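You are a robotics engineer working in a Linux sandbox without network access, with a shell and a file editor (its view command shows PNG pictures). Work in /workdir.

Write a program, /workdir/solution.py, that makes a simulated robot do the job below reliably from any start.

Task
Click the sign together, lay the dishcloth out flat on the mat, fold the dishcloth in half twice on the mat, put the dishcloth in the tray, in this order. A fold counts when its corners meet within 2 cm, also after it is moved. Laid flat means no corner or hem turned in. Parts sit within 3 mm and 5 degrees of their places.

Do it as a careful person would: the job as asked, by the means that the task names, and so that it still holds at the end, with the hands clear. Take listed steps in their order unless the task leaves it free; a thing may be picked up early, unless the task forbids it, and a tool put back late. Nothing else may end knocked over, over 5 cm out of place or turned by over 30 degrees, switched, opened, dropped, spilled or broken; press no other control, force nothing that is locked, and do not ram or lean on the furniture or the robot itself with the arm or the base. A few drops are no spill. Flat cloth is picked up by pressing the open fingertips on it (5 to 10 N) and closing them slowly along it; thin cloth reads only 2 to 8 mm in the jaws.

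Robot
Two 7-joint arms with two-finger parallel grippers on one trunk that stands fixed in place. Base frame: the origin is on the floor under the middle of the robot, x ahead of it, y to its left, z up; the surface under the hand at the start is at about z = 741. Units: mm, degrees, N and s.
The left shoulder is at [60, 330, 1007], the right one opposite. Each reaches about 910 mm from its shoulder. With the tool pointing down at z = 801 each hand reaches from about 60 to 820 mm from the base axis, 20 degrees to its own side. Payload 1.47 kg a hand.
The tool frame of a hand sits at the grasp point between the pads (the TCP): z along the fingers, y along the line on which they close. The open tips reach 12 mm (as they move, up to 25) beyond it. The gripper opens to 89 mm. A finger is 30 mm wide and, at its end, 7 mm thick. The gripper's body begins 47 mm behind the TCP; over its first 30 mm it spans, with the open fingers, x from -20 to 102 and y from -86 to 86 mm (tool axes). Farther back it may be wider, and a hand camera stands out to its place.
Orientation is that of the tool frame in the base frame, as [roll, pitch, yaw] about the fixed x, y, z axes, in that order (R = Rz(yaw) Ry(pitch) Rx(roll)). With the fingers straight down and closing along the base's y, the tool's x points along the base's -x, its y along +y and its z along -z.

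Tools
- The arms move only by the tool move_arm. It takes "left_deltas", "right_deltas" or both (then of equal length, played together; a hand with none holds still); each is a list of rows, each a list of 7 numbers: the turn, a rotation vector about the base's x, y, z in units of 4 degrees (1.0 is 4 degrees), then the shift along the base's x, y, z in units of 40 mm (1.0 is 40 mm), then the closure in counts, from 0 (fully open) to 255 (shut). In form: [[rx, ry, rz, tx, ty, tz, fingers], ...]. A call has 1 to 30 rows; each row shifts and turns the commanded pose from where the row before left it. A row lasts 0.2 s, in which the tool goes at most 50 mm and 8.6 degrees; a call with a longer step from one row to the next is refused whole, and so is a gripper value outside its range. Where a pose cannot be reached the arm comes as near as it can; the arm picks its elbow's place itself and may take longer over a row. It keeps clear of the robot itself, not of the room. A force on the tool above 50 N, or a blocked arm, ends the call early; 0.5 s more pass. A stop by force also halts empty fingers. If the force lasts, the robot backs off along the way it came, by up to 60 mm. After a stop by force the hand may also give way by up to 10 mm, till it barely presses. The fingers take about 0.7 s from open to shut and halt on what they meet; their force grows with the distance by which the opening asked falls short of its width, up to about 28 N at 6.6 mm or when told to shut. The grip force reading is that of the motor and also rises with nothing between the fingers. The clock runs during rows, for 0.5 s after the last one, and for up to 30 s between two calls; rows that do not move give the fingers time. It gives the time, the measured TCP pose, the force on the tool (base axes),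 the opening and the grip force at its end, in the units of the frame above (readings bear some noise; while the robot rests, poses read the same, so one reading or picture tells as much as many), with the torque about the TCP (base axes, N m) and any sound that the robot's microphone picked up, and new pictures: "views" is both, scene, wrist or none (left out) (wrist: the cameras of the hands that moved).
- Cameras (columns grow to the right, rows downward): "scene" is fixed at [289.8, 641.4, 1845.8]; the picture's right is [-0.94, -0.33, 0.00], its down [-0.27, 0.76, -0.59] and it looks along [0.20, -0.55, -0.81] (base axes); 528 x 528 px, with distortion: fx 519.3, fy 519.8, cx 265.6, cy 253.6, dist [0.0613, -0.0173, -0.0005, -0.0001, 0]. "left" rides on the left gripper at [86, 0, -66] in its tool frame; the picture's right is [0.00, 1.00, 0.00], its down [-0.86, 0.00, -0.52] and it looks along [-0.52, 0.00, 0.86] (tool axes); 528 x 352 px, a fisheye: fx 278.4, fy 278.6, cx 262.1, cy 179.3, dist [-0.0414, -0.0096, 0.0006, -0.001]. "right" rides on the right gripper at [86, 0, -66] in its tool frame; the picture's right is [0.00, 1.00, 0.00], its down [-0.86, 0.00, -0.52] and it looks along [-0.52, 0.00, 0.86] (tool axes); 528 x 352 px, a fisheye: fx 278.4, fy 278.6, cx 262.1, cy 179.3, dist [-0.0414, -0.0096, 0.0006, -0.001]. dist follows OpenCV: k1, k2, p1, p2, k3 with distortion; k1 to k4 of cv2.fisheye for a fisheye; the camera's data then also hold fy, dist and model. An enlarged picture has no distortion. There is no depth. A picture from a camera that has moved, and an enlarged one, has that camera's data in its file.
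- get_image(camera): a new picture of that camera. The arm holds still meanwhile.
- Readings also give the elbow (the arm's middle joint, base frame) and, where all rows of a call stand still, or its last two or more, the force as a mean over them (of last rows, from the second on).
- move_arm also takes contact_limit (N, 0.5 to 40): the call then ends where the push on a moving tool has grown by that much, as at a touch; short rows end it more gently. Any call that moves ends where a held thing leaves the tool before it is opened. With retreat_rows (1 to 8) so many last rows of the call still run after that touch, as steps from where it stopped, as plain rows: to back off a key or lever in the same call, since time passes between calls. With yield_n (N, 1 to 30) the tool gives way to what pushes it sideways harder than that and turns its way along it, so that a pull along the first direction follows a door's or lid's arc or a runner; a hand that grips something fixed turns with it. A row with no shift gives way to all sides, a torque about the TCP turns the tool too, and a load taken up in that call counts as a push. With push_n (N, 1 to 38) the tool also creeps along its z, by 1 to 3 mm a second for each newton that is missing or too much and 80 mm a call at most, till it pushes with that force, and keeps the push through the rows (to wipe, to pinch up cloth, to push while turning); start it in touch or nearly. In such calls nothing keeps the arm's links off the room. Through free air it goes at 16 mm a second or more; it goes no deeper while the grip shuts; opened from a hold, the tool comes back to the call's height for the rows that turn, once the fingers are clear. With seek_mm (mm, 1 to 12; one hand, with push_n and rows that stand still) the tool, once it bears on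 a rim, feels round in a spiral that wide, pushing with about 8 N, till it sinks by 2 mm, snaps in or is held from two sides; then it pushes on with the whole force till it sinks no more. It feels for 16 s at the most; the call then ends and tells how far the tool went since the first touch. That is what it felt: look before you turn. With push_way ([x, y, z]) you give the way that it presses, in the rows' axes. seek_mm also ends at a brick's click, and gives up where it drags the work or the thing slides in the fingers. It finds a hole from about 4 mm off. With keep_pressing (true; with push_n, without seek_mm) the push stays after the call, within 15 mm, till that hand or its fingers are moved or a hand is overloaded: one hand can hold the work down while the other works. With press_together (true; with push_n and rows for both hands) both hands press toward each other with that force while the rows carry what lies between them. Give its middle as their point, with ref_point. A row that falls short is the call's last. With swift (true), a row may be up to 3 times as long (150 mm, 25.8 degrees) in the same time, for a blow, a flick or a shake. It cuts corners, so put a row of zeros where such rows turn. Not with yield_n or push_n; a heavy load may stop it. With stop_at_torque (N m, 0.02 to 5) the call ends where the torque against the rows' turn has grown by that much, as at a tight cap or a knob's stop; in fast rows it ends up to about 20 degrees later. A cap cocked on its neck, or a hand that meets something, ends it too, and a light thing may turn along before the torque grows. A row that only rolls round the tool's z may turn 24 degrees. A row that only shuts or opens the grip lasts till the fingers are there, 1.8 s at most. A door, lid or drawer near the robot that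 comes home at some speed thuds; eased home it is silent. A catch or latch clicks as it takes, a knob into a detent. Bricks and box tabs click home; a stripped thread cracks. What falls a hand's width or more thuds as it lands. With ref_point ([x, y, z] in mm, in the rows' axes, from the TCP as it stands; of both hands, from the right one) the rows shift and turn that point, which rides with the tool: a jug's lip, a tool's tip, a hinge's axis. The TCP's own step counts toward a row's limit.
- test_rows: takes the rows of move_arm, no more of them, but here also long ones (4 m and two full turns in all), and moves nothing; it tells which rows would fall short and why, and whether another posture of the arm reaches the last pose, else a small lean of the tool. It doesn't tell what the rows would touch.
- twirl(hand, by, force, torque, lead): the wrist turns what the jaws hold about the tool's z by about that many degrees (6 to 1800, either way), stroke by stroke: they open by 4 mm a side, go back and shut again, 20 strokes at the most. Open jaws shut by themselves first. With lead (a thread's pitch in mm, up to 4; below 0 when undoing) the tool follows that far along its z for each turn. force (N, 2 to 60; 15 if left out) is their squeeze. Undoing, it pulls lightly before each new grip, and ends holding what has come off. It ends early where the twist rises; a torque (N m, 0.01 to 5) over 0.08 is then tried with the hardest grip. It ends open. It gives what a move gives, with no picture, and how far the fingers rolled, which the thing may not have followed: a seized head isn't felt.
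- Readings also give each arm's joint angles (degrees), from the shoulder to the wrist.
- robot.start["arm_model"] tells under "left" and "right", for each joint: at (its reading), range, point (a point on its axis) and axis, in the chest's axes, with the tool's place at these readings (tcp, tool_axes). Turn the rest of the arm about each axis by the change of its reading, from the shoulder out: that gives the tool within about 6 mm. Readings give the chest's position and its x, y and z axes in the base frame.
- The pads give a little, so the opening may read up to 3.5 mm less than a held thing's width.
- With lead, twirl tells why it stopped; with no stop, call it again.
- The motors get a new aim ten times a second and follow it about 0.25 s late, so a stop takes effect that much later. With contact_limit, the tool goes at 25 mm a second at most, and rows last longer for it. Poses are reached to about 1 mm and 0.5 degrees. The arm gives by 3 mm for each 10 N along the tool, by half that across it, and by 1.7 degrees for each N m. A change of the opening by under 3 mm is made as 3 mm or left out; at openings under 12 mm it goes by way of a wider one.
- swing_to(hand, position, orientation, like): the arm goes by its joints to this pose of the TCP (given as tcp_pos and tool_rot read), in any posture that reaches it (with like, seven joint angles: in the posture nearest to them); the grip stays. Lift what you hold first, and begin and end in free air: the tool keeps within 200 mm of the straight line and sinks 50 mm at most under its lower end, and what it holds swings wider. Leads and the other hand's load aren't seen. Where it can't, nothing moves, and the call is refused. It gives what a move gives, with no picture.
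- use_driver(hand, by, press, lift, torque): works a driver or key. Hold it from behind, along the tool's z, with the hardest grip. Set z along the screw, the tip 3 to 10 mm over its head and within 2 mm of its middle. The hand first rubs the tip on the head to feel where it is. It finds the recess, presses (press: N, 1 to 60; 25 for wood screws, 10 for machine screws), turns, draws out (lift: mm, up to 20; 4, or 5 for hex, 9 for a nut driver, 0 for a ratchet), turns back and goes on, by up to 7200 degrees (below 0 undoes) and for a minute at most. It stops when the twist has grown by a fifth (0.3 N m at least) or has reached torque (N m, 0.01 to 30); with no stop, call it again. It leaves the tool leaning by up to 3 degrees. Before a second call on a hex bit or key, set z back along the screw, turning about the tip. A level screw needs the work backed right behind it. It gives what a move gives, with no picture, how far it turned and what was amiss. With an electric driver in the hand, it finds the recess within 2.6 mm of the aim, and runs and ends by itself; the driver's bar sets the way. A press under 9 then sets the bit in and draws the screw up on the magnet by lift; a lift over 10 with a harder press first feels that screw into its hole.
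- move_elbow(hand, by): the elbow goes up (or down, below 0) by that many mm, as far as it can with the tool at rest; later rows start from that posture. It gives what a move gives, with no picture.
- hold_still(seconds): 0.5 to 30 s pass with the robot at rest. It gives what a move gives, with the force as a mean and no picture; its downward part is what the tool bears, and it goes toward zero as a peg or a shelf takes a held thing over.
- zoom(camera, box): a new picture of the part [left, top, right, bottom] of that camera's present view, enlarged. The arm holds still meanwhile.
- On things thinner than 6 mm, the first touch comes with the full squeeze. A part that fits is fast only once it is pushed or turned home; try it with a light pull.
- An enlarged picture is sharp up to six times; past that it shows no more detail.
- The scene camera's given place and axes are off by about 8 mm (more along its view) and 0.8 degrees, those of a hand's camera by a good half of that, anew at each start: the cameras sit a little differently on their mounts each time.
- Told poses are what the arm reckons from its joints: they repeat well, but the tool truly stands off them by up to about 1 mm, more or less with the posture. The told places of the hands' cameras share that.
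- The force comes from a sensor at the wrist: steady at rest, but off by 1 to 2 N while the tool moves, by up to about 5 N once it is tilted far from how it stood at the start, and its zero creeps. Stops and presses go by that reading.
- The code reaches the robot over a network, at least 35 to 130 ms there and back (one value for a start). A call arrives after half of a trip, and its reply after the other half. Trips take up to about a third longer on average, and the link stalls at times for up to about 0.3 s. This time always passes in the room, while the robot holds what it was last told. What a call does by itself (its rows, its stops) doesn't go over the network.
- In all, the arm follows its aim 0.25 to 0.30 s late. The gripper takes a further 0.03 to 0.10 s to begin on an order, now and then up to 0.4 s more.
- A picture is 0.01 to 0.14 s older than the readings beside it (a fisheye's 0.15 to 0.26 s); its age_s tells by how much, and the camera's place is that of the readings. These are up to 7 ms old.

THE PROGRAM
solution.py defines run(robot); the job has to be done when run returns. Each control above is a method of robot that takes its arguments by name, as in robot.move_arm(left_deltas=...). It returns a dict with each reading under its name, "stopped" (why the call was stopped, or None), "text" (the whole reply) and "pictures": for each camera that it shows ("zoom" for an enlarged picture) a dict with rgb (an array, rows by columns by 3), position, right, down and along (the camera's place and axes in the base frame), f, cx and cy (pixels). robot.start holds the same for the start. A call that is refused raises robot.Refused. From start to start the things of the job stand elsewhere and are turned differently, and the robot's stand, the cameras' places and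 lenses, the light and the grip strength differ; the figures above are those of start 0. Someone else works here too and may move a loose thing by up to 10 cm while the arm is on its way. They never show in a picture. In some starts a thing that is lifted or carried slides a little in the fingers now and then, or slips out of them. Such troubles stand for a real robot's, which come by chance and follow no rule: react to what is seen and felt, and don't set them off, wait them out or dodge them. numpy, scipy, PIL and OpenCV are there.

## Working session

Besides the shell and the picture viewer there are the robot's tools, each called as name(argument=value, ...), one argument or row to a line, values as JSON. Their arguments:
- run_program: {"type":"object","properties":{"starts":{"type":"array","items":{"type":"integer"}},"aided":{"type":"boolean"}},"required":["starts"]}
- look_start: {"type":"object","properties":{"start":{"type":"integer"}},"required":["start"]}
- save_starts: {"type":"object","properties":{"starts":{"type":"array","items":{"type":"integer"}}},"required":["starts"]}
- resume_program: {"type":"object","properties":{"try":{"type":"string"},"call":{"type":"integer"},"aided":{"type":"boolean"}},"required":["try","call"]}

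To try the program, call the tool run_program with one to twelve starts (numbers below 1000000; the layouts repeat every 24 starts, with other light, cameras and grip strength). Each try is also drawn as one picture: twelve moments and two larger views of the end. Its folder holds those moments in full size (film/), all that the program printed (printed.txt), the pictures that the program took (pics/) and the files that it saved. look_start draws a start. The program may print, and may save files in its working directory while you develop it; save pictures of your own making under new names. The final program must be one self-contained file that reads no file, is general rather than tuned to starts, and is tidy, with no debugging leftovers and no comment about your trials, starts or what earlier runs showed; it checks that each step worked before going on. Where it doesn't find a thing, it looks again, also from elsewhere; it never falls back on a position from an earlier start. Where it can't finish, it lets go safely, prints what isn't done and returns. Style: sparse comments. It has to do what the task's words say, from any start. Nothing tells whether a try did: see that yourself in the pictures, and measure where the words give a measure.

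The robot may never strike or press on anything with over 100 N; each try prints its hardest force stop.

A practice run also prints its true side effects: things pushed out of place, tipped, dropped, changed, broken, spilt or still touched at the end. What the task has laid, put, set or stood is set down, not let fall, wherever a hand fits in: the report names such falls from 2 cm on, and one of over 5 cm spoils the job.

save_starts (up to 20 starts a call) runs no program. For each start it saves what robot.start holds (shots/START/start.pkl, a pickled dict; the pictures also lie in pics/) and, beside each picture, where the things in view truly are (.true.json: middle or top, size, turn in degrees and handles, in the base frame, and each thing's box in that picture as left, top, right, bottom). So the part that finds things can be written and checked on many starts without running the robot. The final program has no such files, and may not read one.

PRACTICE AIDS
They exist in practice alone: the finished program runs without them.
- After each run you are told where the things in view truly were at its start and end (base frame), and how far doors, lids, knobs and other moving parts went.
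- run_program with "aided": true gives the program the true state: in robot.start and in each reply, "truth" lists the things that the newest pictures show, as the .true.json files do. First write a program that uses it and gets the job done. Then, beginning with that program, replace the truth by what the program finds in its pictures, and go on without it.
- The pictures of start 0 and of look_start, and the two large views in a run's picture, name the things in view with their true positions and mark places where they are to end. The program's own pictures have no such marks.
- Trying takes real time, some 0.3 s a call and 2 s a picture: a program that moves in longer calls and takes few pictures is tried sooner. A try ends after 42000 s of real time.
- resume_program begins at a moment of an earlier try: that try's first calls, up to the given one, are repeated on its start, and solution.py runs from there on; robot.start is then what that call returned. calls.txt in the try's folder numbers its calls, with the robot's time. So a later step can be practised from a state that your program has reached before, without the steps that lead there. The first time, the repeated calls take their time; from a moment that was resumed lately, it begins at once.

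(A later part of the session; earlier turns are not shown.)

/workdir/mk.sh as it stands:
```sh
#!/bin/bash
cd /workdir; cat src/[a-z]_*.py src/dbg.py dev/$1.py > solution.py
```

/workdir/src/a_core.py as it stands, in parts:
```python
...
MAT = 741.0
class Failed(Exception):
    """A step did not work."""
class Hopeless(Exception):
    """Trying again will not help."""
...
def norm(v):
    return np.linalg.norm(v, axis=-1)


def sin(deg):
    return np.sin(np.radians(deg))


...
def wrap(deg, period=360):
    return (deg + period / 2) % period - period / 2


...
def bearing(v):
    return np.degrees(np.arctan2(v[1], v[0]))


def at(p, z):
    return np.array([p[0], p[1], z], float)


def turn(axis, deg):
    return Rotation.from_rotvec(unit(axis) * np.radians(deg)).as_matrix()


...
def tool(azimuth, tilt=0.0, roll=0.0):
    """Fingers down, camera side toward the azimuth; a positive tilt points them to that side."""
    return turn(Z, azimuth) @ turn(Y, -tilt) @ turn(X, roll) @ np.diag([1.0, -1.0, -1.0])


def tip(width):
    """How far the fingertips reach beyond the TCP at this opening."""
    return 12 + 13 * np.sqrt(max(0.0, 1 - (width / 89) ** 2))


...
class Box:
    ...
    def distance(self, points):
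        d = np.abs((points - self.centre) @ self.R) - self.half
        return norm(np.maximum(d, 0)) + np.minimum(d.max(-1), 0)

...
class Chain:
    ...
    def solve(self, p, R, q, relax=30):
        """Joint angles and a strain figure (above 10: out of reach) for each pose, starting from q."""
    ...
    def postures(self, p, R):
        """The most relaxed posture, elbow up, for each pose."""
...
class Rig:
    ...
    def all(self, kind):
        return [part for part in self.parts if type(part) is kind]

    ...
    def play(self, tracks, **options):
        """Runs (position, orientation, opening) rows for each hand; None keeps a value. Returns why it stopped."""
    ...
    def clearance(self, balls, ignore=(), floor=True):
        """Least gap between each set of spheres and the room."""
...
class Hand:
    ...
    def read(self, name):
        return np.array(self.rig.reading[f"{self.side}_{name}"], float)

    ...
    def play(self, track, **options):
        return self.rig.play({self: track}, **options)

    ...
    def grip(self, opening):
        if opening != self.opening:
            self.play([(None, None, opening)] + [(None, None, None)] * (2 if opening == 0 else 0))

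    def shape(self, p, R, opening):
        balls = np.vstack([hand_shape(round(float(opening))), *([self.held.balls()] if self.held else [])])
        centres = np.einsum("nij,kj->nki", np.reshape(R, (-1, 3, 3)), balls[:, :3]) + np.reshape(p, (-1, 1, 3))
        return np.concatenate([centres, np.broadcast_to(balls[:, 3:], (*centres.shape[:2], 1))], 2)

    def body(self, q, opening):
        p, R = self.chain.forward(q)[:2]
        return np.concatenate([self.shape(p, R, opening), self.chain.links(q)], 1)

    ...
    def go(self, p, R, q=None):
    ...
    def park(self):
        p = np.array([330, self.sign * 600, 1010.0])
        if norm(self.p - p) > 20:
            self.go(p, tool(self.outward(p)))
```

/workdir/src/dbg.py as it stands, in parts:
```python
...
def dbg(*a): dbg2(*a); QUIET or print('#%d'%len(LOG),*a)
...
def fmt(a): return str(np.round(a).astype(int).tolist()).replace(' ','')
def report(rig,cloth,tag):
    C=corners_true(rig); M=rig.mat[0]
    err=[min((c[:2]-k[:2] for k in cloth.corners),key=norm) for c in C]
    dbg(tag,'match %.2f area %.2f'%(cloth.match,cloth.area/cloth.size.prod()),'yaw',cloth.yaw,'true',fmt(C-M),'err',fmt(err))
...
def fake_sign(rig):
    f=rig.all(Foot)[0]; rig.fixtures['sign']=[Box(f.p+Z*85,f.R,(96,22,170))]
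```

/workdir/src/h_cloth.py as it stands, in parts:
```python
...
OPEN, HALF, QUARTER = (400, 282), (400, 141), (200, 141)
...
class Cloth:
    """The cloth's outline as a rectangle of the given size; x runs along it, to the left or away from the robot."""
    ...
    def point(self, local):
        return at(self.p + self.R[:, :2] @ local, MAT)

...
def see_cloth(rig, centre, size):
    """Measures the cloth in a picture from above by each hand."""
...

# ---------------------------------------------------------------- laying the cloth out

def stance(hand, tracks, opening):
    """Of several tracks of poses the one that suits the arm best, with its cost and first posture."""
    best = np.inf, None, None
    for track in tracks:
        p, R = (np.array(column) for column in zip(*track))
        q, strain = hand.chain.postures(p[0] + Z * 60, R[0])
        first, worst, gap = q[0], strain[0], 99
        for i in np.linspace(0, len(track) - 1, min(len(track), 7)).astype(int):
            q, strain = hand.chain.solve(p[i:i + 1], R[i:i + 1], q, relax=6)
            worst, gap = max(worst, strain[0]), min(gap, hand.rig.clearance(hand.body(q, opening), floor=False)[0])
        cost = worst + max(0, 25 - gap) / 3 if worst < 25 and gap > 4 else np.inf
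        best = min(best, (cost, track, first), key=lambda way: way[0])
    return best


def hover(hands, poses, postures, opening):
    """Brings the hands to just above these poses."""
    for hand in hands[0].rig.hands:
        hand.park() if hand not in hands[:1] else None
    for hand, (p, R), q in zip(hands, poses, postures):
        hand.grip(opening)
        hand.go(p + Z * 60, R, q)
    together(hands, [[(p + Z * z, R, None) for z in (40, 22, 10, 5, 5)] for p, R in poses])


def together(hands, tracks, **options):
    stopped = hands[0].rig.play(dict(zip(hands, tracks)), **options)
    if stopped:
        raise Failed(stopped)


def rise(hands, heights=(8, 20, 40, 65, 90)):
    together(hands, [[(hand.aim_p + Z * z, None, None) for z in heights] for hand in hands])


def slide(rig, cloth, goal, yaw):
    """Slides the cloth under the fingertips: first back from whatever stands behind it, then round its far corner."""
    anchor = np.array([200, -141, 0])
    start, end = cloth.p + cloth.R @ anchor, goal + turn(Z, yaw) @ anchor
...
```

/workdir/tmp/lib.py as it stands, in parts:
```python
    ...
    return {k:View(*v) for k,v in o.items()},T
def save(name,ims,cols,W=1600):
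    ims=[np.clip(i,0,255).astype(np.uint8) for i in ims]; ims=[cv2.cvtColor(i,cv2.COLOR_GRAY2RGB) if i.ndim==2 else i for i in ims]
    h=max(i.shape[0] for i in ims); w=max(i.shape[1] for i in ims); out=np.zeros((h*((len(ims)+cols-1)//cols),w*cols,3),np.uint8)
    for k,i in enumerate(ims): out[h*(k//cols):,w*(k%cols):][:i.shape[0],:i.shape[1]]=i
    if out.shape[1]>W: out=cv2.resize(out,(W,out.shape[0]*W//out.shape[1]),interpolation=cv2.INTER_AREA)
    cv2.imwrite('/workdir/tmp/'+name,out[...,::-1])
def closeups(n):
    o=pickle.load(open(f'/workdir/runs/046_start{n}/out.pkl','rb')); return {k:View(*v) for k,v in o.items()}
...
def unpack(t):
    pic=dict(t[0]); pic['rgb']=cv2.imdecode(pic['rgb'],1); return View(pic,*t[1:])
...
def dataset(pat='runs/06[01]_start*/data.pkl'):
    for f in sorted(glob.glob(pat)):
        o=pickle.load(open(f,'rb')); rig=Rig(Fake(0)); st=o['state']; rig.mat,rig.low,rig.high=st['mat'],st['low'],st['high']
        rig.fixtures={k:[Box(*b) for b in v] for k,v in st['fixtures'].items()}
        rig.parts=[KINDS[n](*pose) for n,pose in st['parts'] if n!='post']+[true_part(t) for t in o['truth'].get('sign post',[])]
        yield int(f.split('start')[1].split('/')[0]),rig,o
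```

View /workdir/tmp/a.png

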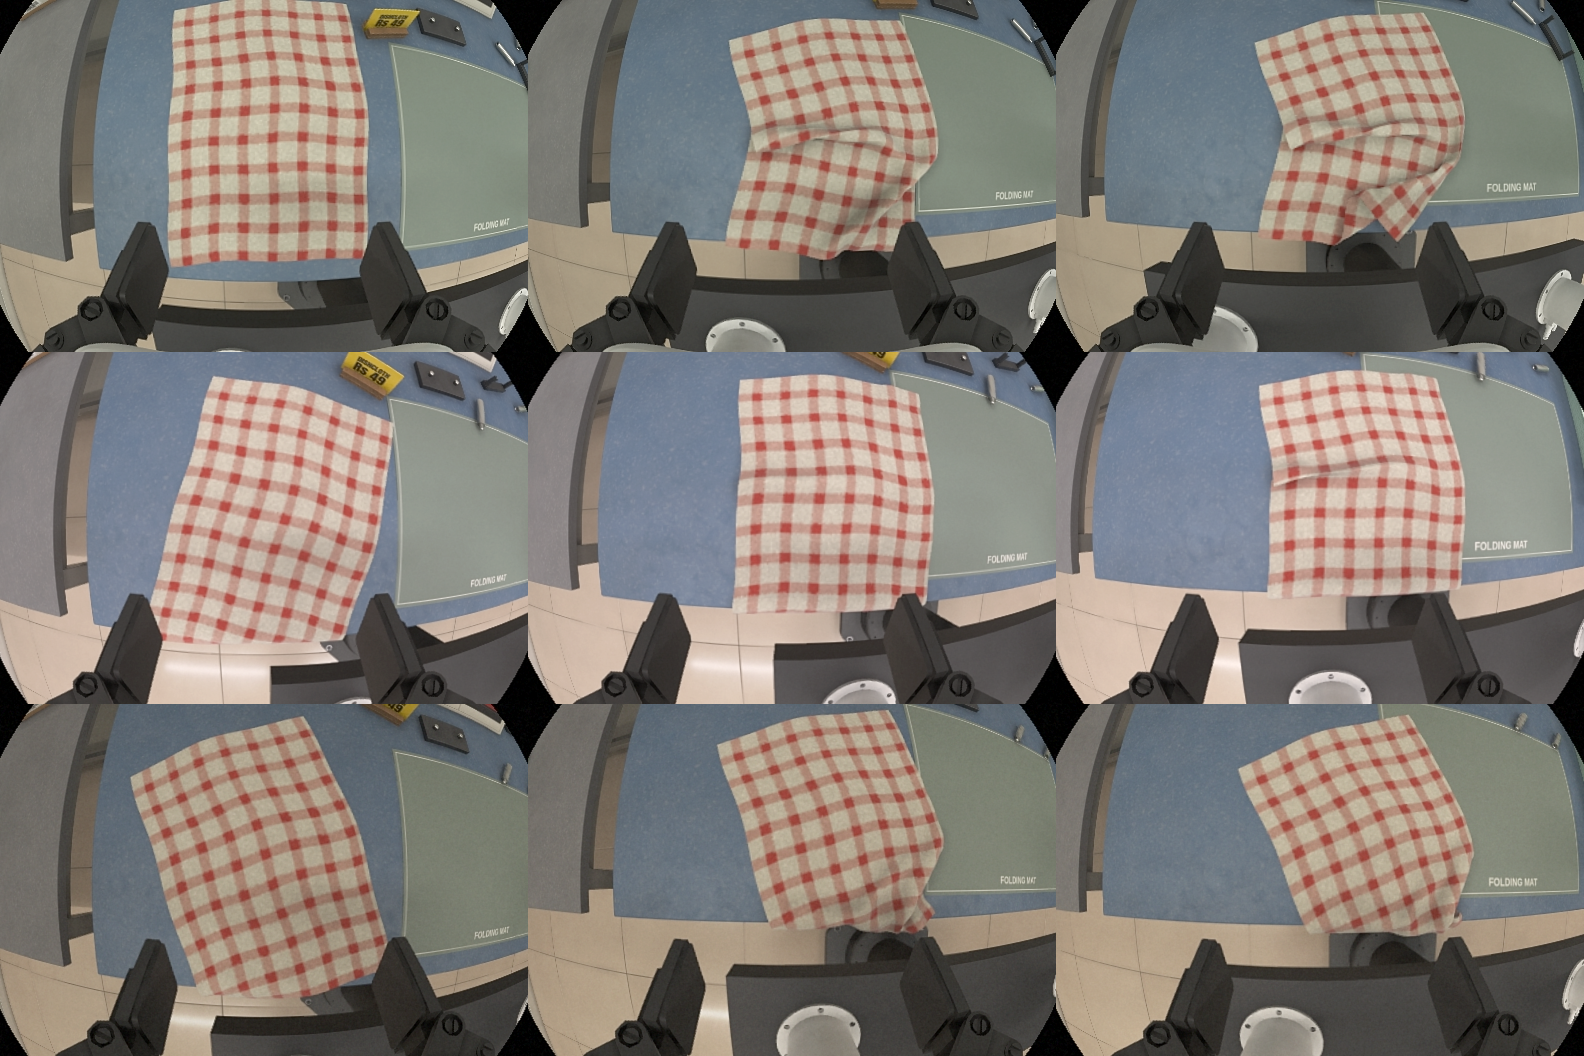

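```bash
cd /workdir && python3 - <<'E'
s=open('src/h_cloth.py').read()
i=s.index("# ---------------------------------------------------------------- laying the cloth out")
s=s[:i]+'''# ---------------------------------------------------------------- laying the cloth out

Stance = collections.namedtuple("Stance", "cost hand track posture bodies")


def stances(hand, tracks, opening, drawbacks=0):
    """Those tracks of poses that the arm can follow, the easiest first."""
    marks = np.linspace(0, len(tracks[0]) - 1, 7).astype(int)
    p, R = (np.array([[track[i][k] for track in tracks] for i in marks]) for k in (0, 1))
    first, worst = hand.chain.postures(p[0] + Z * 60, R[0])
    q, bodies = first, []
    for pose in zip(p, R):
        q, strain = hand.chain.solve(*pose, q, relax=6)
        worst = np.maximum(worst, strain)
        bodies.append(hand.body(q, opening))
    bodies = np.stack(bodies, 1)
    gap = hand.rig.clearance(bodies, floor=False).min(1)
    cost = worst + np.maximum(0, 25 - gap) / 3 + drawbacks
    return [Stance(cost[i], hand, tracks[i], first[i], bodies[i]) for i in cost.argsort() if worst[i] < 15 and gap[i] > 4]


def best_pair(lefts, rights):
    """The easiest two stances in which the arms keep apart."""
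    for pair in sorted(itertools.product(lefts, rights), key=lambda pair: pair[0].cost + pair[1].cost)[:150]:
        a, b = (stance.bodies[:, stance.bodies[0, :, 3] > 10] for stance in pair)
        if (norm(a[:, :, None, :3] - b[:, None, :, :3]) - a[:, :, None, 3] - b[:, None, :, 3]).min() > 45:
            return pair
    return ()


def together(hands, tracks, **options):
    stopped = hands[0].rig.play(dict(zip(hands, tracks)), **options)
    if stopped:
        raise Failed(stopped)


def approach(chosen, opening):
    """Brings the hands to just above the beginnings of their tracks."""
    hands = [stance.hand for stance in chosen]
    hands[0].other.park()
    for hand, stance in zip(hands, chosen):
        hand.grip(opening)
        hand.go(stance.track[0][0] + Z * 60, stance.track[0][1], stance.posture)
    together(hands, [[(stance.track[0][0] + Z * z, None, None) for z in (40, 22, 10, 5, 5)] for stance in chosen])
    return hands


def rise(hands):
    together(hands, [[(hand.aim_p + Z * z, None, None) for z in (8, 20, 40, 65, 90)] for hand in hands])


def pressings(hand, way, places):
    """Stances for pressing on one of these places of the cloth (along, across, drawback) as it goes its way."""
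    tracks, drawbacks = [], []
    for (along, across, drawback), spin, tilt in itertools.product(places, range(0, 360, 45), (0, 22)):
        tips = [at(pose, MAT) + turn(Z, pose[2]) @ (along, across, 0) for pose in way]
        tools = [tool(pose[2] + spin, tilt) for pose in way]
        if min(p[0] for p in tips) > hand.rig.low[0] + 36:
            tracks.append([(p - R[:, 2] * tip(45) + Z * 15 * sin(tilt), R) for p, R in zip(tips, tools)])
            drawbacks.append(drawback + tilt / 5)
    return stances(hand, tracks, 45, np.array(drawbacks)) if tracks else []


def slide(chosen):
    """Draws the cloth along under the fingertips."""
    if not chosen:
        raise Failed("the hands cannot reach the cloth")
    hands = approach(chosen, 45)
    press = dict(push_n=6, push_way=[0, 0, -1])
    together(hands, [[(None, None, None)] * 5 for _ in hands], **press)
    together(hands, [[(at(p, stance.hand.aim_p[2]), R, None) for p, R in stance.track] for stance in chosen], **press)
    rise(hands)


def way_round(cloth, centre, yaw):
    """Poses (x, y, yaw) that swing the cloth round its far corner, which first draws back from what stands behind."""
    corner = np.array([200, -141, 0])
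    start, end = cloth.p + cloth.R @ corner, centre + turn(Z, yaw) @ corner
    way = []
    for t in np.linspace(0, 1, 2 + int((7 * abs(yaw - cloth.yaw) + norm(end - start)) / 18)):
        shares = (min(1, 2.5 * t), t * t, 0) if start[0] > end[0] else (min(1, 2.5 * t), t, 0)
        now = cloth.yaw + (yaw - cloth.yaw) * t
        way.append(at(start + (end - start) * shares - turn(Z, now) @ corner, now))
    return way


def lay_out(rig):
    centre, yaw = rig.mat
    place = centre + Y * 350
    for _ in range(3):
        cloth = see_cloth(rig, place, OPEN)
        report(rig, cloth, 'open')
        local = (cloth.corners - centre) @ turn(Z, yaw)
        if (np.abs(local[:, :2]) < (158, 222)).all():
            return cloth
        way = way_round(cloth, centre, yaw + 90)
        pair = best_pair(pressings(rig.left, way, [(155, -103, 0), (125, -103, 2)]),
                         pressings(rig.right, way, [(along, -103, along / 15 + 11) for along in range(-155, -30, 20)]))
        dbg('slide', [(s.cost.round(1), fmt((s.track[0][0] - cloth.p) @ cloth.R), s.track[0][1][2, 2].round(2)) for s in pair])
        slide(pair)
        place = centre
    raise Hopeless("the cloth could not be laid out on the mat")
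'''
open('src/h_cloth.py','w').write(s)
E
cat > tmp/tslide.py <<'E'
exec(open('tmp/lib.py').read())
for n,rig,o in dataset():
    rig.parts=rig.all(Foot); fake_sign(rig)
    rig.fixtures.setdefault('block',[])
    t=time.time(); cloth=Cloth(rig,[unpack(t) for t in o['survey']][:3],OPEN); C=np.array(o['truth']['dishcloth'][0]['own_corners'])
    way=way_round(cloth,rig.mat[0],90)
    L=pressings(rig.left, way, [(155, -103, 0), (125, -103, 2)]); Rr=pressings(rig.right, way, [(along, -103, along / 15 + 11) for along in range(-155, -30, 20)])
    pair=best_pair(L,Rr)
    pts=np.array([[at(w,745)+turn(Z,w[2])@(u,v,0) for u,v in [(u,-141) for u in range(-200,201,20)]+[(200,v) for v in range(-141,142,20)]] for w in way])
    gap=rig.clearance(np.concatenate([pts,np.zeros((*pts.shape[:2],1))],2),floor=False)
    print(n%24,'%.2f'%cloth.match,cloth.yaw,fmt(cloth.point((200,-141))-C[2]),len(way),len(L),len(Rr),[(float(s.cost.round(1)), fmt((s.track[0][0] - cloth.p) @ cloth.R), round(wrap(bearing(s.track[0][1][:,0])-cloth.yaw))) for s in pair],'gap',fmt([gap[0],gap.min()]),'%.1fs'%(time.time()-t))
E
python3 tmp/tslide.py
```

```text
1 0.87 -1.0 [4,-2,0] 39 22 45 [(0.4, '[155,-103,24]', 0), (3.5, '[-115,-103,24]', 0)] gap [15,15] 1.4s
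2 0.76 -4.5 [2,-8,-1] 39 22 40 [(0.5, '[155,-103,24]', -135), (4.9, '[-95,-103,24]', 0)] gap [46,6] 1.3s
4 0.79 -18.0 [2,-3,-1] 46 18 28 [(5.2, '[155,-94,28]', -90), (6.2, '[-75,-103,24]', 0)] gap [61,43] 1.3s
8 0.81 -24.5 [-15,-20,-1] 52 21 24 [(5.7, '[161,-97,28]', -135), (6.3, '[-75,-103,24]', 0)] gap [38,38] 1.4s
9 0.87 1.5 [4,-3,0] 43 22 58 [(1.5, '[155,-103,24]', -45), (2.2, '[-135,-103,24]', 0)] gap [17,9] 1.3s
11 0.79 -14.5 [2,-1,-1] 44 18 6 [(0.1, '[155,-103,24]', -45), (11.5, '[-75,-112,28]', 90)] gap [26,21] 1.3s
0 0.84 -21.5 [2,-2,-1] 48 18 30 [(5.2, '[161,-97,28]', -135), (6.2, '[-75,-103,24]', 0)] gap [24,24] 1.4s
3 0.72 4.0 [1,-2,0] 38 22 53 [(0.2, '[155,-103,24]', -45), (3.6, '[-115,-103,24]', 0)] gap [44,44] 1.2s
5 0.77 13.0 [5,-3,0] 36 22 62 [(0.2, '[155,-103,24]', -45), (2.2, '[-135,-103,24]', 0)] gap [60,57] 1.3s
7 0.84 -20.0 [2,-4,-1] 46 22 24 [(6.8, '[161,-97,28]', -135), (6.3, '[-75,-103,24]', 0)] gap [7,7] 1.3s
10 0.82 6.5 [2,-3,0] 37 22 58 [(0.2, '[155,-103,24]', -45), (2.2, '[-135,-103,24]', 0)] gap [53,53] 1.3s
6 0.87 -9.5 [3,-3,-1] 43 20 32 [(0.8, '[155,-103,24]', 45), (4.9, '[-95,-103,24]', 0)] gap [42,42] 1.3s
12 0.72 -6.5 [2,-4,-1] 41 22 30 [(5.2, '[161,-97,28]', -135), (6.2, '[-75,-103,24]', 0)] gap [62,57] 1.3s
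14 0.87 -24.0 [-2,-8,-1] 50 17 22 [(0.1, '[155,-103,24]', -45), (11.1, '[-81,-109,28]', 45)] gap [51,51] 1.3s
15 0.94 22.5 [4,-5,0] 39 22 50 [(0.4, '[155,-103,24]', 0), (0.8, '[-155,-103,24]', 0)] gap [39,39] 1.4s
16 0.81 -4.0 [3,-19,-13] 40 22 50 [(0.5, '[155,-103,24]', 0), (3.5, '[-115,-103,24]', 0)] gap [47,47] 1.3s
18 0.82 5.5 [3,-1,0] 39 20 14 [(0.1, '[155,-103,24]', -45), (8.4, '[-121,-109,28]', 45)] gap [85,56] 1.3s
19 0.87 11.0 [5,-3,0] 39 19 24 [(0.1, '[155,-103,24]', -45), (5.0, '[-155,-103,24]', 0)] gap [7,7] 1.4s
21 0.87 20.0 [4,0,0] 39 22 65 [(0.2, '[155,-103,24]', -45), (0.9, '[-155,-103,24]', 0)] gap [103,56] 1.4s
22 0.82 -9.5 [4,-2,-1] 42 20 36 [(0.1, '[155,-103,24]', -45), (4.9, '[-95,-103,24]', 0)] gap [-1,-1] 1.3s
13 0.84 -17.0 [1,-5,-1] 44 22 33 [(0.2, '[155,-103,24]', -45), (4.9, '[-95,-103,24]', 0)] gap [29,29] 1.3s
17 0.76 -3.0 [3,-3,-1] 39 23 40 [(0.1, '[155,-103,24]', -45), (4.8, '[-95,-103,24]', 0)] gap [68,59] 1.3s
20 0.81 3.0 [4,-2,0] 39 22 48 [(0.4, '[155,-103,24]', 0), (3.5, '[-115,-103,24]', 0)] gap [3,3] 1.3s
```

```bash
cd /workdir && python3 - <<'E'
s=open('src/h_cloth.py').read()
s=s.replace('''    centre, yaw = rig.mat
    place = centre + Y * 350
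''','''    centre, yaw = rig.mat
    place = centre + Y * 350
    hem = centre + np.linspace((-141, -200, 10), (141, -200, 10), 9)
    goal = centre + Y * np.clip(35 - rig.fixtures["tray"][0].distance(hem).min(), 0, 14)
''').replace("way_round(cloth, centre, yaw + 90)","way_round(cloth, goal, yaw + 90)").replace("(158, 222)","(160, 228)")
open('src/h_cloth.py','w').write(s)
E
./mk.sh e43
cat > pk.sh <<'E'
#!/bin/bash
# pk.sh cols glob... : last matching picture(s) of each run
cd /workdir; rm -f tmp/a.png; python3 - "$@" <<'P'
import sys,glob,cv2,numpy as np
exec(open('tmp/lib.py').read().split('def save')[1].split('def closeups')[0].join(['def save','']))
cols,W,sl,pat=int(sys.argv[1]),int(sys.argv[2]),sys.argv[3],sys.argv[4]; ims=[]
for d in sys.argv[5:]:
    for f in eval('sorted(glob.glob(d+"/"+pat))[%s]'%sl):
        im=np.uint8(255*(cv2.imread(f)[...,::-1]/255)**.8).copy(); cv2.putText(im,d.split('start')[-1]+' '+f.split('/')[-1][:-4],(5,22),0,.7,(255,0,255),2); ims.append(im)
save('a.png',ims,cols,W)
P
E
chmod +x pk.sh
```

```text
(no output)
```

run_program(
  starts=[33,35,28,45,39,42],
  aided=true,
)

```text
start 33: the program ran to its end; ended at 219 s after 139 calls; force stops 0; side effects: none; picture: runs/065_start33/film.png
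truly, at the start (base frame, mm): card frame middle [617.0, -348.0, 769.0], turned 26.0 degrees; offer card middle [626.0, 85.0, 778.0], turned -78.0 degrees; header clip middle [719.0, 137.0, 755.0], turned -104.0 degrees; sign post middle [661.0, -264.0, 749.0], turned -124.0 degrees; sign post middle [740.0, -372.0, 749.0], turned -28.0 degrees; dishcloth middle [470.0, 277.0, 741.0], its own corners [[259.0, 416.0, 741.0], [270.0, 134.0, 741.0], [672.0, 145.0, 741.0], [661.0, 426.0, 741.0]], 100% lying open; mat top [440.0, -150.0, 741.0], turned -90.0 degrees; show tray top [560.0, -562.0, 744.0], turned -90.0 degrees; tray middle [560.0, -562.0, 771.0], turned -90.0 degrees
truly, at the end (base frame, mm): card frame middle [617.0, -348.0, 769.0], turned 26.0 degrees; offer card middle [626.0, 85.0, 778.0], turned -78.0 degrees; header clip middle [719.0, 137.0, 755.0], turned -104.0 degrees; sign post middle [661.0, -264.0, 749.0], turned -124.0 degrees; sign post middle [740.0, -372.0, 749.0], turned -28.0 degrees; dishcloth middle [435.0, -142.0, 742.0], its own corners [[284.0, -344.0, 742.0], [563.0, -343.0, 742.0], [577.0, 52.0, 742.0], [298.0, 58.0, 742.0]], 100% lying open; mat top [440.0, -150.0, 741.0], turned -90.0 degrees; show tray top [560.0, -562.0, 744.0], turned -90.0 degrees; tray middle [560.0, -562.0, 771.0], turned -90.0 degrees
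#113 open match 0.92 area 0.95 yaw 1.0 true [[-181,564,0],[-170,282,0],[232,293,0],[221,574,0]] err [[-3,-2],[-6,-2],[4,-1],[4,-1]]
#113 slide [(np.float64(5.0), '[125,-103,24]', np.float64(-1.0)), (np.float64(2.2), '[-135,-103,24]', np.float64(-1.0))]
#138 open match 0.92 area 0.96 yaw 87.5 true [[-156,-196,1],[123,-195,1],[137,200,1],[-142,206,1]] err [[3,1],[1,0],[-2,-1],[-1,1]]
#139 end

start 35: the program ran to its end; ended at 189 s after 121 calls; force stops 0; side effects: none; picture: runs/065_start35/film.png
truly, at the start (base frame, mm): card frame middle [715.0, -44.0, 768.0], turned 104.0 degrees; offer card middle [625.0, 317.0, 778.0], turned -119.0 degrees; header clip middle [758.0, 407.0, 755.0], turned -20.0 degrees; sign post middle [694.0, -169.0, 749.0], turned -71.0 degrees; sign post middle [615.0, 53.0, 750.0], turned -17.0 degrees; dishcloth middle [400.0, 460.0, 739.0], its own corners [[233.0, 651.0, 740.0], [225.0, 379.0, 673.0], [556.0, 276.0, 742.0], [623.0, 549.0, 741.0]], 99% lying open; mat top [440.0, 50.0, 741.0], turned -90.0 degrees; show tray top [565.0, -367.0, 744.0], turned -94.0 degrees; tray middle [565.0, -367.0, 771.0], turned -94.0 degrees; card block middle [623.0, 318.0, 750.0], turned -119.0 degrees; sign foot middle [665.0, 150.0, 752.0], turned -90.0 degrees
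truly, at the end (base frame, mm): card frame middle [715.0, -44.0, 768.0], turned 104.0 degrees; offer card middle [625.0, 317.0, 778.0], turned -119.0 degrees; header clip middle [758.0, 407.0, 755.0], turned -20.0 degrees; sign post middle [694.0, -169.0, 749.0], turned -71.0 degrees; sign post middle [615.0, 53.0, 750.0], turned -17.0 degrees; dishcloth middle [400.0, 460.0, 739.0], its own corners [[233.0, 651.0, 740.0], [225.0, 379.0, 673.0], [556.0, 276.0, 742.0], [623.0, 549.0, 741.0]], 99% lying open; mat top [440.0, 50.0, 741.0], turned -90.0 degrees; show tray top [565.0, -367.0, 744.0], turned -94.0 degrees; tray middle [565.0, -367.0, 771.0], turned -94.0 degrees
#115 open match 0.83 area 0.85 yaw -14.5 true [[-207,599,-1],[-215,327,-68],[116,224,1],[183,497,0]] err [[-7,0],[56,3],[3,-1],[4,-5]]
#115 slide [(np.float64(2.3), '[155,-103,24]', np.float64(-1.0)), (np.float64(11.5), '[-75,-112,28]', np.float64(-0.93))]
FAILED no clear way for the right arm
#121 end

start 28: the program ran to its end; ended at 285 s after 162 calls; force stops 0; side effects: none; picture: runs/065_start28/film.png
truly, at the start (base frame, mm): card frame middle [619.0, -209.0, 769.0], turned 18.0 degrees; offer card middle [644.0, 78.0, 778.0], turned -92.0 degrees; header clip middle [706.0, 148.0, 755.0], turned 96.0 degrees; sign post middle [659.0, -328.0, 749.0], turned 115.0 degrees; sign post middle [742.0, -320.0, 749.0], turned -153.0 degrees; dishcloth middle [402.0, 270.0, 739.0], its own corners [[249.0, 472.0, 741.0], [223.0, 204.0, 671.0], [547.0, 77.0, 742.0], [631.0, 345.0, 741.0]], 100% lying open; mat top [440.0, -150.0, 741.0], turned -90.0 degrees; show tray top [490.0, -585.0, 744.0], turned -92.0 degrees; card block middle [642.0, 78.0, 750.0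], turned -92.0 degrees; sign foot middle [665.0, -50.0, 752.0], turned -90.0 degrees
truly, at the end (base frame, mm): card frame middle [619.0, -209.0, 769.0], turned 18.0 degrees; offer card middle [644.0, 78.0, 778.0], turned -92.0 degrees; header clip middle [706.0, 148.0, 755.0], turned 96.0 degrees; sign post middle [659.0, -328.0, 749.0], turned 115.0 degrees; sign post middle [742.0, -320.0, 749.0], turned -153.0 degrees; dishcloth middle [443.0, -144.0, 742.0], its own corners [[297.0, -348.0, 742.0], [577.0, -347.0, 742.0], [577.0, 28.0, 742.0], [306.0, 55.0, 742.0]], 100% lying open; mat top [440.0, -150.0, 741.0], turned -90.0 degrees; show tray top [490.0, -585.0, 744.0], turned -92.0 degrees; tray middle [490.0, -585.0, 771.0], turned -92.0 degrees
#115 open match 0.84 area 0.86 yaw -18.5 true [[-191,620,0],[-217,352,-70],[107,225,1],[191,493,0]] err [[-9,-3],[57,4],[4,0],[1,-1]]
#115 slide [(np.float64(5.2), '[161,-97,28]', np.float64(-0.93)), (np.float64(9.1), '[-35,-103,24]', np.float64(-1.0))]
#140 open match 0.83 area 0.91 yaw 84.5 true [[-165,-160,1],[113,-201,1],[142,176,1],[-132,208,1]] err [[-3,-1],[-2,3],[1,-10],[-6,2]]
#140 slide [(np.float64(0.1), '[155,-103,24]', np.float64(-1.0)), (np.float64(0.7), '[-155,-103,24]', np.float64(-1.0))]
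#161 open match 0.89 area 0.94 yaw 88.5 true [[-143,-200,1],[137,-199,1],[137,176,1],[-134,203,1]] err [[3,0],[1,-1],[1,-9],[-2,2]]
#162 end

start 45: the program ran to its end; ended at 266 s after 155 calls; force stops 0; side effects: none; picture: runs/065_start45/film.png
truly, at the start (base frame, mm): card frame middle [787.0, -276.0, 768.0], turned 92.0 degrees; offer card middle [685.0, 183.0, 778.0], turned -116.0 degrees; header clip middle [790.0, 311.0, 755.0], turned -82.0 degrees; sign post middle [626.0, -139.0, 749.0], turned 47.0 degrees; sign post middle [629.0, -279.0, 749.0], turned -42.0 degrees; dishcloth middle [414.0, 388.0, 740.0], its own corners [[208.0, 456.0, 683.0], [266.0, 192.0, 741.0], [646.0, 324.0, 741.0], [550.0, 588.0, 741.0]], 100% lying open; mat top [440.0, -50.0, 741.0], turned -90.0 degrees; show tray top [554.0, -489.0, 744.0], turned -91.0 degrees; card block middle [683.0, 184.0, 750.0], turned -116.0 degrees; sign foot middle [665.0, 50.0, 752.0], turned -90.0 degrees; tray middle [554.0, -489.0, 771.0], turned -91.0 degrees
truly, at the end (base frame, mm): card frame middle [787.0, -276.0, 768.0], turned 92.0 degrees; offer card middle [685.0, 183.0, 778.0], turned -116.0 degrees; header clip middle [790.0, 311.0, 755.0], turned -82.0 degrees; sign post middle [626.0, -139.0, 749.0], turned 47.0 degrees; sign post middle [629.0, -279.0, 749.0], turned -42.0 degrees; dishcloth middle [440.0, -46.0, 742.0], its own corners [[298.0, -254.0, 742.0], [579.0, -247.0, 742.0], [574.0, 152.0, 742.0], [296.0, 149.0, 742.0]], 100% lying open; mat top [440.0, -50.0, 741.0], turned -90.0 degrees; show tray top [554.0, -489.0, 744.0], turned -91.0 degrees; tray middle [554.0, -489.0, 771.0], turned -91.0 degrees
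#111 open match 0.87 area 0.89 yaw 20.0 true [[-232,504,-58],[-174,240,0],[206,372,0],[110,636,0]] err [[30,4],[-6,-3],[1,-1],[5,0]]
#111 slide [(np.float64(0.2), '[155,-103,24]', np.float64(-1.0)), (np.float64(0.9), '[-155,-103,24]', np.float64(-1.0))]
#133 open match 0.92 area 0.96 yaw 85.5 true [[-165,-184,1],[115,-198,1],[140,200,1],[-136,218,1]] err [[-1,1],[0,1],[-2,0],[1,1]]
#133 slide [(np.float64(0.1), '[155,-103,24]', np.float64(-1.0)), (np.float64(0.7), '[-155,-103,24]', np.float64(-1.0))]
#154 open match 0.94 area 0.97 yaw 89.5 true [[-142,-206,1],[139,-199,1],[134,200,1],[-144,197,1]] err [[3,1],[1,0],[-2,-1],[1,1]]
#155 end

start 39: the program ran to its end; ended at 239 s after 136 calls; force stops 0; side effects: none; picture: runs/065_start39/film.png
truly, at the start (base frame, mm): card frame middle [660.0, -177.0, 768.0], turned -77.0 degrees; offer card middle [705.0, 235.0, 778.0], turned -63.0 degrees; header clip middle [572.0, 276.0, 756.0], turned 88.0 degrees; sign post middle [616.0, 240.0, 749.0], turned 106.0 degrees; sign post middle [681.0, -8.0, 749.0], turned -111.0 degrees; dishcloth middle [481.0, 402.0, 741.0], its own corners [[234.0, 454.0, 741.0], [347.0, 196.0, 742.0], [717.0, 353.0, 741.0], [604.0, 610.0, 741.0]], 100% lying open; mat top [440.0, 0.0, 741.0], turned -90.0 degrees; show tray top [496.0, -448.0, 744.0], turned -103.0 degrees; sign foot middle [665.0, 100.0, 752.0], turned -90.0 degrees; card block middle [703.0, 235.0, 750.0], turned -63.0 degrees; leaflet middle [856.0, 113.0, 873.0], turned -89.0 degrees; tray middle [496.0, -448.0, 771.0], turned -103.0 degrees
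truly, at the end (base frame, mm): card frame middle [660.0, -177.0, 768.0], turned -77.0 degrees; offer card middle [705.0, 235.0, 778.0], turned -63.0 degrees; header clip middle [582.0, 48.0, 757.0], turned -106.0 degrees; sign post middle [616.0, 240.0, 749.0], turned 106.0 degrees; sign post middle [681.0, -8.0, 749.0], turned -111.0 degrees; dishcloth middle [440.0, 4.0, 742.0], its own corners [[294.0, -201.0, 742.0], [573.0, -199.0, 742.0], [578.0, 200.0, 742.0], [299.0, 201.0, 742.0]], 100% lying open; mat top [440.0, 0.0, 741.0], turned -90.0 degrees; show tray top [496.0, -448.0, 744.0], turned -103.0 degrees; tray middle [496.0, -448.0, 771.0], turned -103.0 degrees
#113 open match 0.93 area 0.95 yaw 22.5 true [[-206,452,0],[-93,194,1],[277,351,0],[164,608,0]] err [[-3,-2],[1,1],[3,1],[5,1]]
#113 slide [(np.float64(11.2), '[155,-94,28]', np.float64(-0.93)), (np.float64(0.8), '[-155,-103,24]', np.float64(-1.0))]
#135 open match 0.93 area 0.98 yaw 88.5 true [[-146,-203,1],[133,-201,1],[138,198,1],[-141,199,1]] err [[2,2],[-1,0],[0,-3],[1,1]]
#136 end

start 42: the program ran to its end; ended at 221 s after 141 calls; force stops 0; side effects: none; picture: runs/065_start42/film.png
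truly, at the start (base frame, mm): card frame middle [701.0, 24.0, 768.0], turned 112.0 degrees; offer card middle [765.0, 291.0, 778.0], turned -102.0 degrees; header clip middle [727.0, 407.0, 755.0], turned -135.0 degrees; sign post middle [688.0, 312.0, 749.0], turned -3.0 degrees; sign post middle [674.0, -82.0, 750.0], turned 31.0 degrees; dishcloth middle [455.0, 448.0, 739.0], its own corners [[269.0, 574.0, 696.0], [268.0, 294.0, 726.0], [664.0, 328.0, 741.0], [637.0, 608.0, 741.0]], 100% lying open; mat top [490.0, 50.0, 741.0], turned -90.0 degrees; show tray top [561.0, -386.0, 744.0], turned -88.0 degrees; tray middle [561.0, -386.0, 771.0], turned -88.0 degrees
truly, at the end (base frame, mm): card frame middle [701.0, 24.0, 768.0], turned 112.0 degrees; offer card middle [765.0, 291.0, 778.0], turned -102.0 degrees; header clip middle [727.0, 407.0, 755.0], turned -135.0 degrees; sign post middle [688.0, 312.0, 749.0], turned -3.0 degrees; sign post middle [674.0, -82.0, 750.0], turned 31.0 degrees; dishcloth middle [491.0, 51.0, 742.0], its own corners [[342.0, -151.0, 742.0], [624.0, -153.0, 742.0], [628.0, 244.0, 742.0], [349.0, 247.0, 742.0]], 100% lying open; mat top [490.0, 50.0, 741.0], turned -90.0 degrees; show tray top [561.0, -386.0, 744.0], turned -88.0 degrees; tray middle [561.0, -386.0, 771.0], turned -88.0 degrees
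#118 open match 0.83 area 0.85 yaw 4.5 true [[-219,524,-45],[-220,244,-15],[176,278,0],[149,558,0]] err [[25,1],[3,0],[5,-2],[5,0]]
#118 slide [(np.float64(0.1), '[155,-103,24]', np.float64(-1.0)), (np.float64(8.4), '[-121,-109,28]', np.float64(-0.93))]
#140 open match 0.94 area 0.97 yaw 88.5 true [[-146,-201,1],[136,-203,1],[140,194,1],[-139,197,1]] err [[4,2],[0,0],[0,-2],[0,1]]
#141 end
```

```bash
cd /workdir && ./pk.sh 3 1600 "-1:" "*_left.png" runs/065_start{33,28,45,39,42}
```

```text
Traceback (most recent call last):
  File "<stdin>", line 7, in <module>
  File "<string>", line 3, in save
ValueError: max() iterable argument is empty
```

View /workdir/tmp/a.png

```text
The path /workdir/tmp/a.png does not exist. Please provide a valid path.
```

```bash
cd /workdir && ls runs/065_start33 runs/065_start33/pics | tr '\n' ' ' | cut -c1-900; ls runs/064_start33/pics | wc -l
```

```text
runs/065_start33: calls.txt film film.png log.txt m000.jpg m001.jpg m002.jpg m003.jpg m004.jpg m005.jpg m006.jpg m007.jpg m008.jpg m009.jpg m010.jpg m011.jpg m012.jpg m013.jpg m014.jpg m015.jpg m016.jpg m017.jpg m018.jpg m019.jpg m020.jpg m021.jpg m022.jpg m023.jpg m024.jpg m025.jpg m026.jpg m027.jpg pics printed.txt solution.py state.pkl  runs/065_start33/pics: 000_left.json 000_left.png 000_right.json 000_right.png 000_scene.json 000_scene.png 006_left.json 006_left.png 009_left.json 009_left.png 013_left.json 013_left.png 020_right.json 020_right.png 024_right.json 024_right.png 027_right.json 027_right.png 031_right.json 031_right.png 032_zoom.json 032_zoom.png 037_zoom.json 037_zoom.png 040_zoom.json 040_zoom.png 044_zoom.json 044_zoom.png 047_zoom.json 047_zoom.png 054_zoom.json 054_zoom.png 057_zoom.json 057_zoom.png 061_zoom.json 061_zoom.png 069_zoom.json 069_zoom.png 072_zoom.j
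90
```

```bash
cd /workdir && sed -i 's#d+"/"+pat#d+"/pics/"+pat#' pk.sh && ./pk.sh 3 1600 "-1:" "*_left.png" runs/065_start{33,28,45,39,42}
```

```text
(no output)
```

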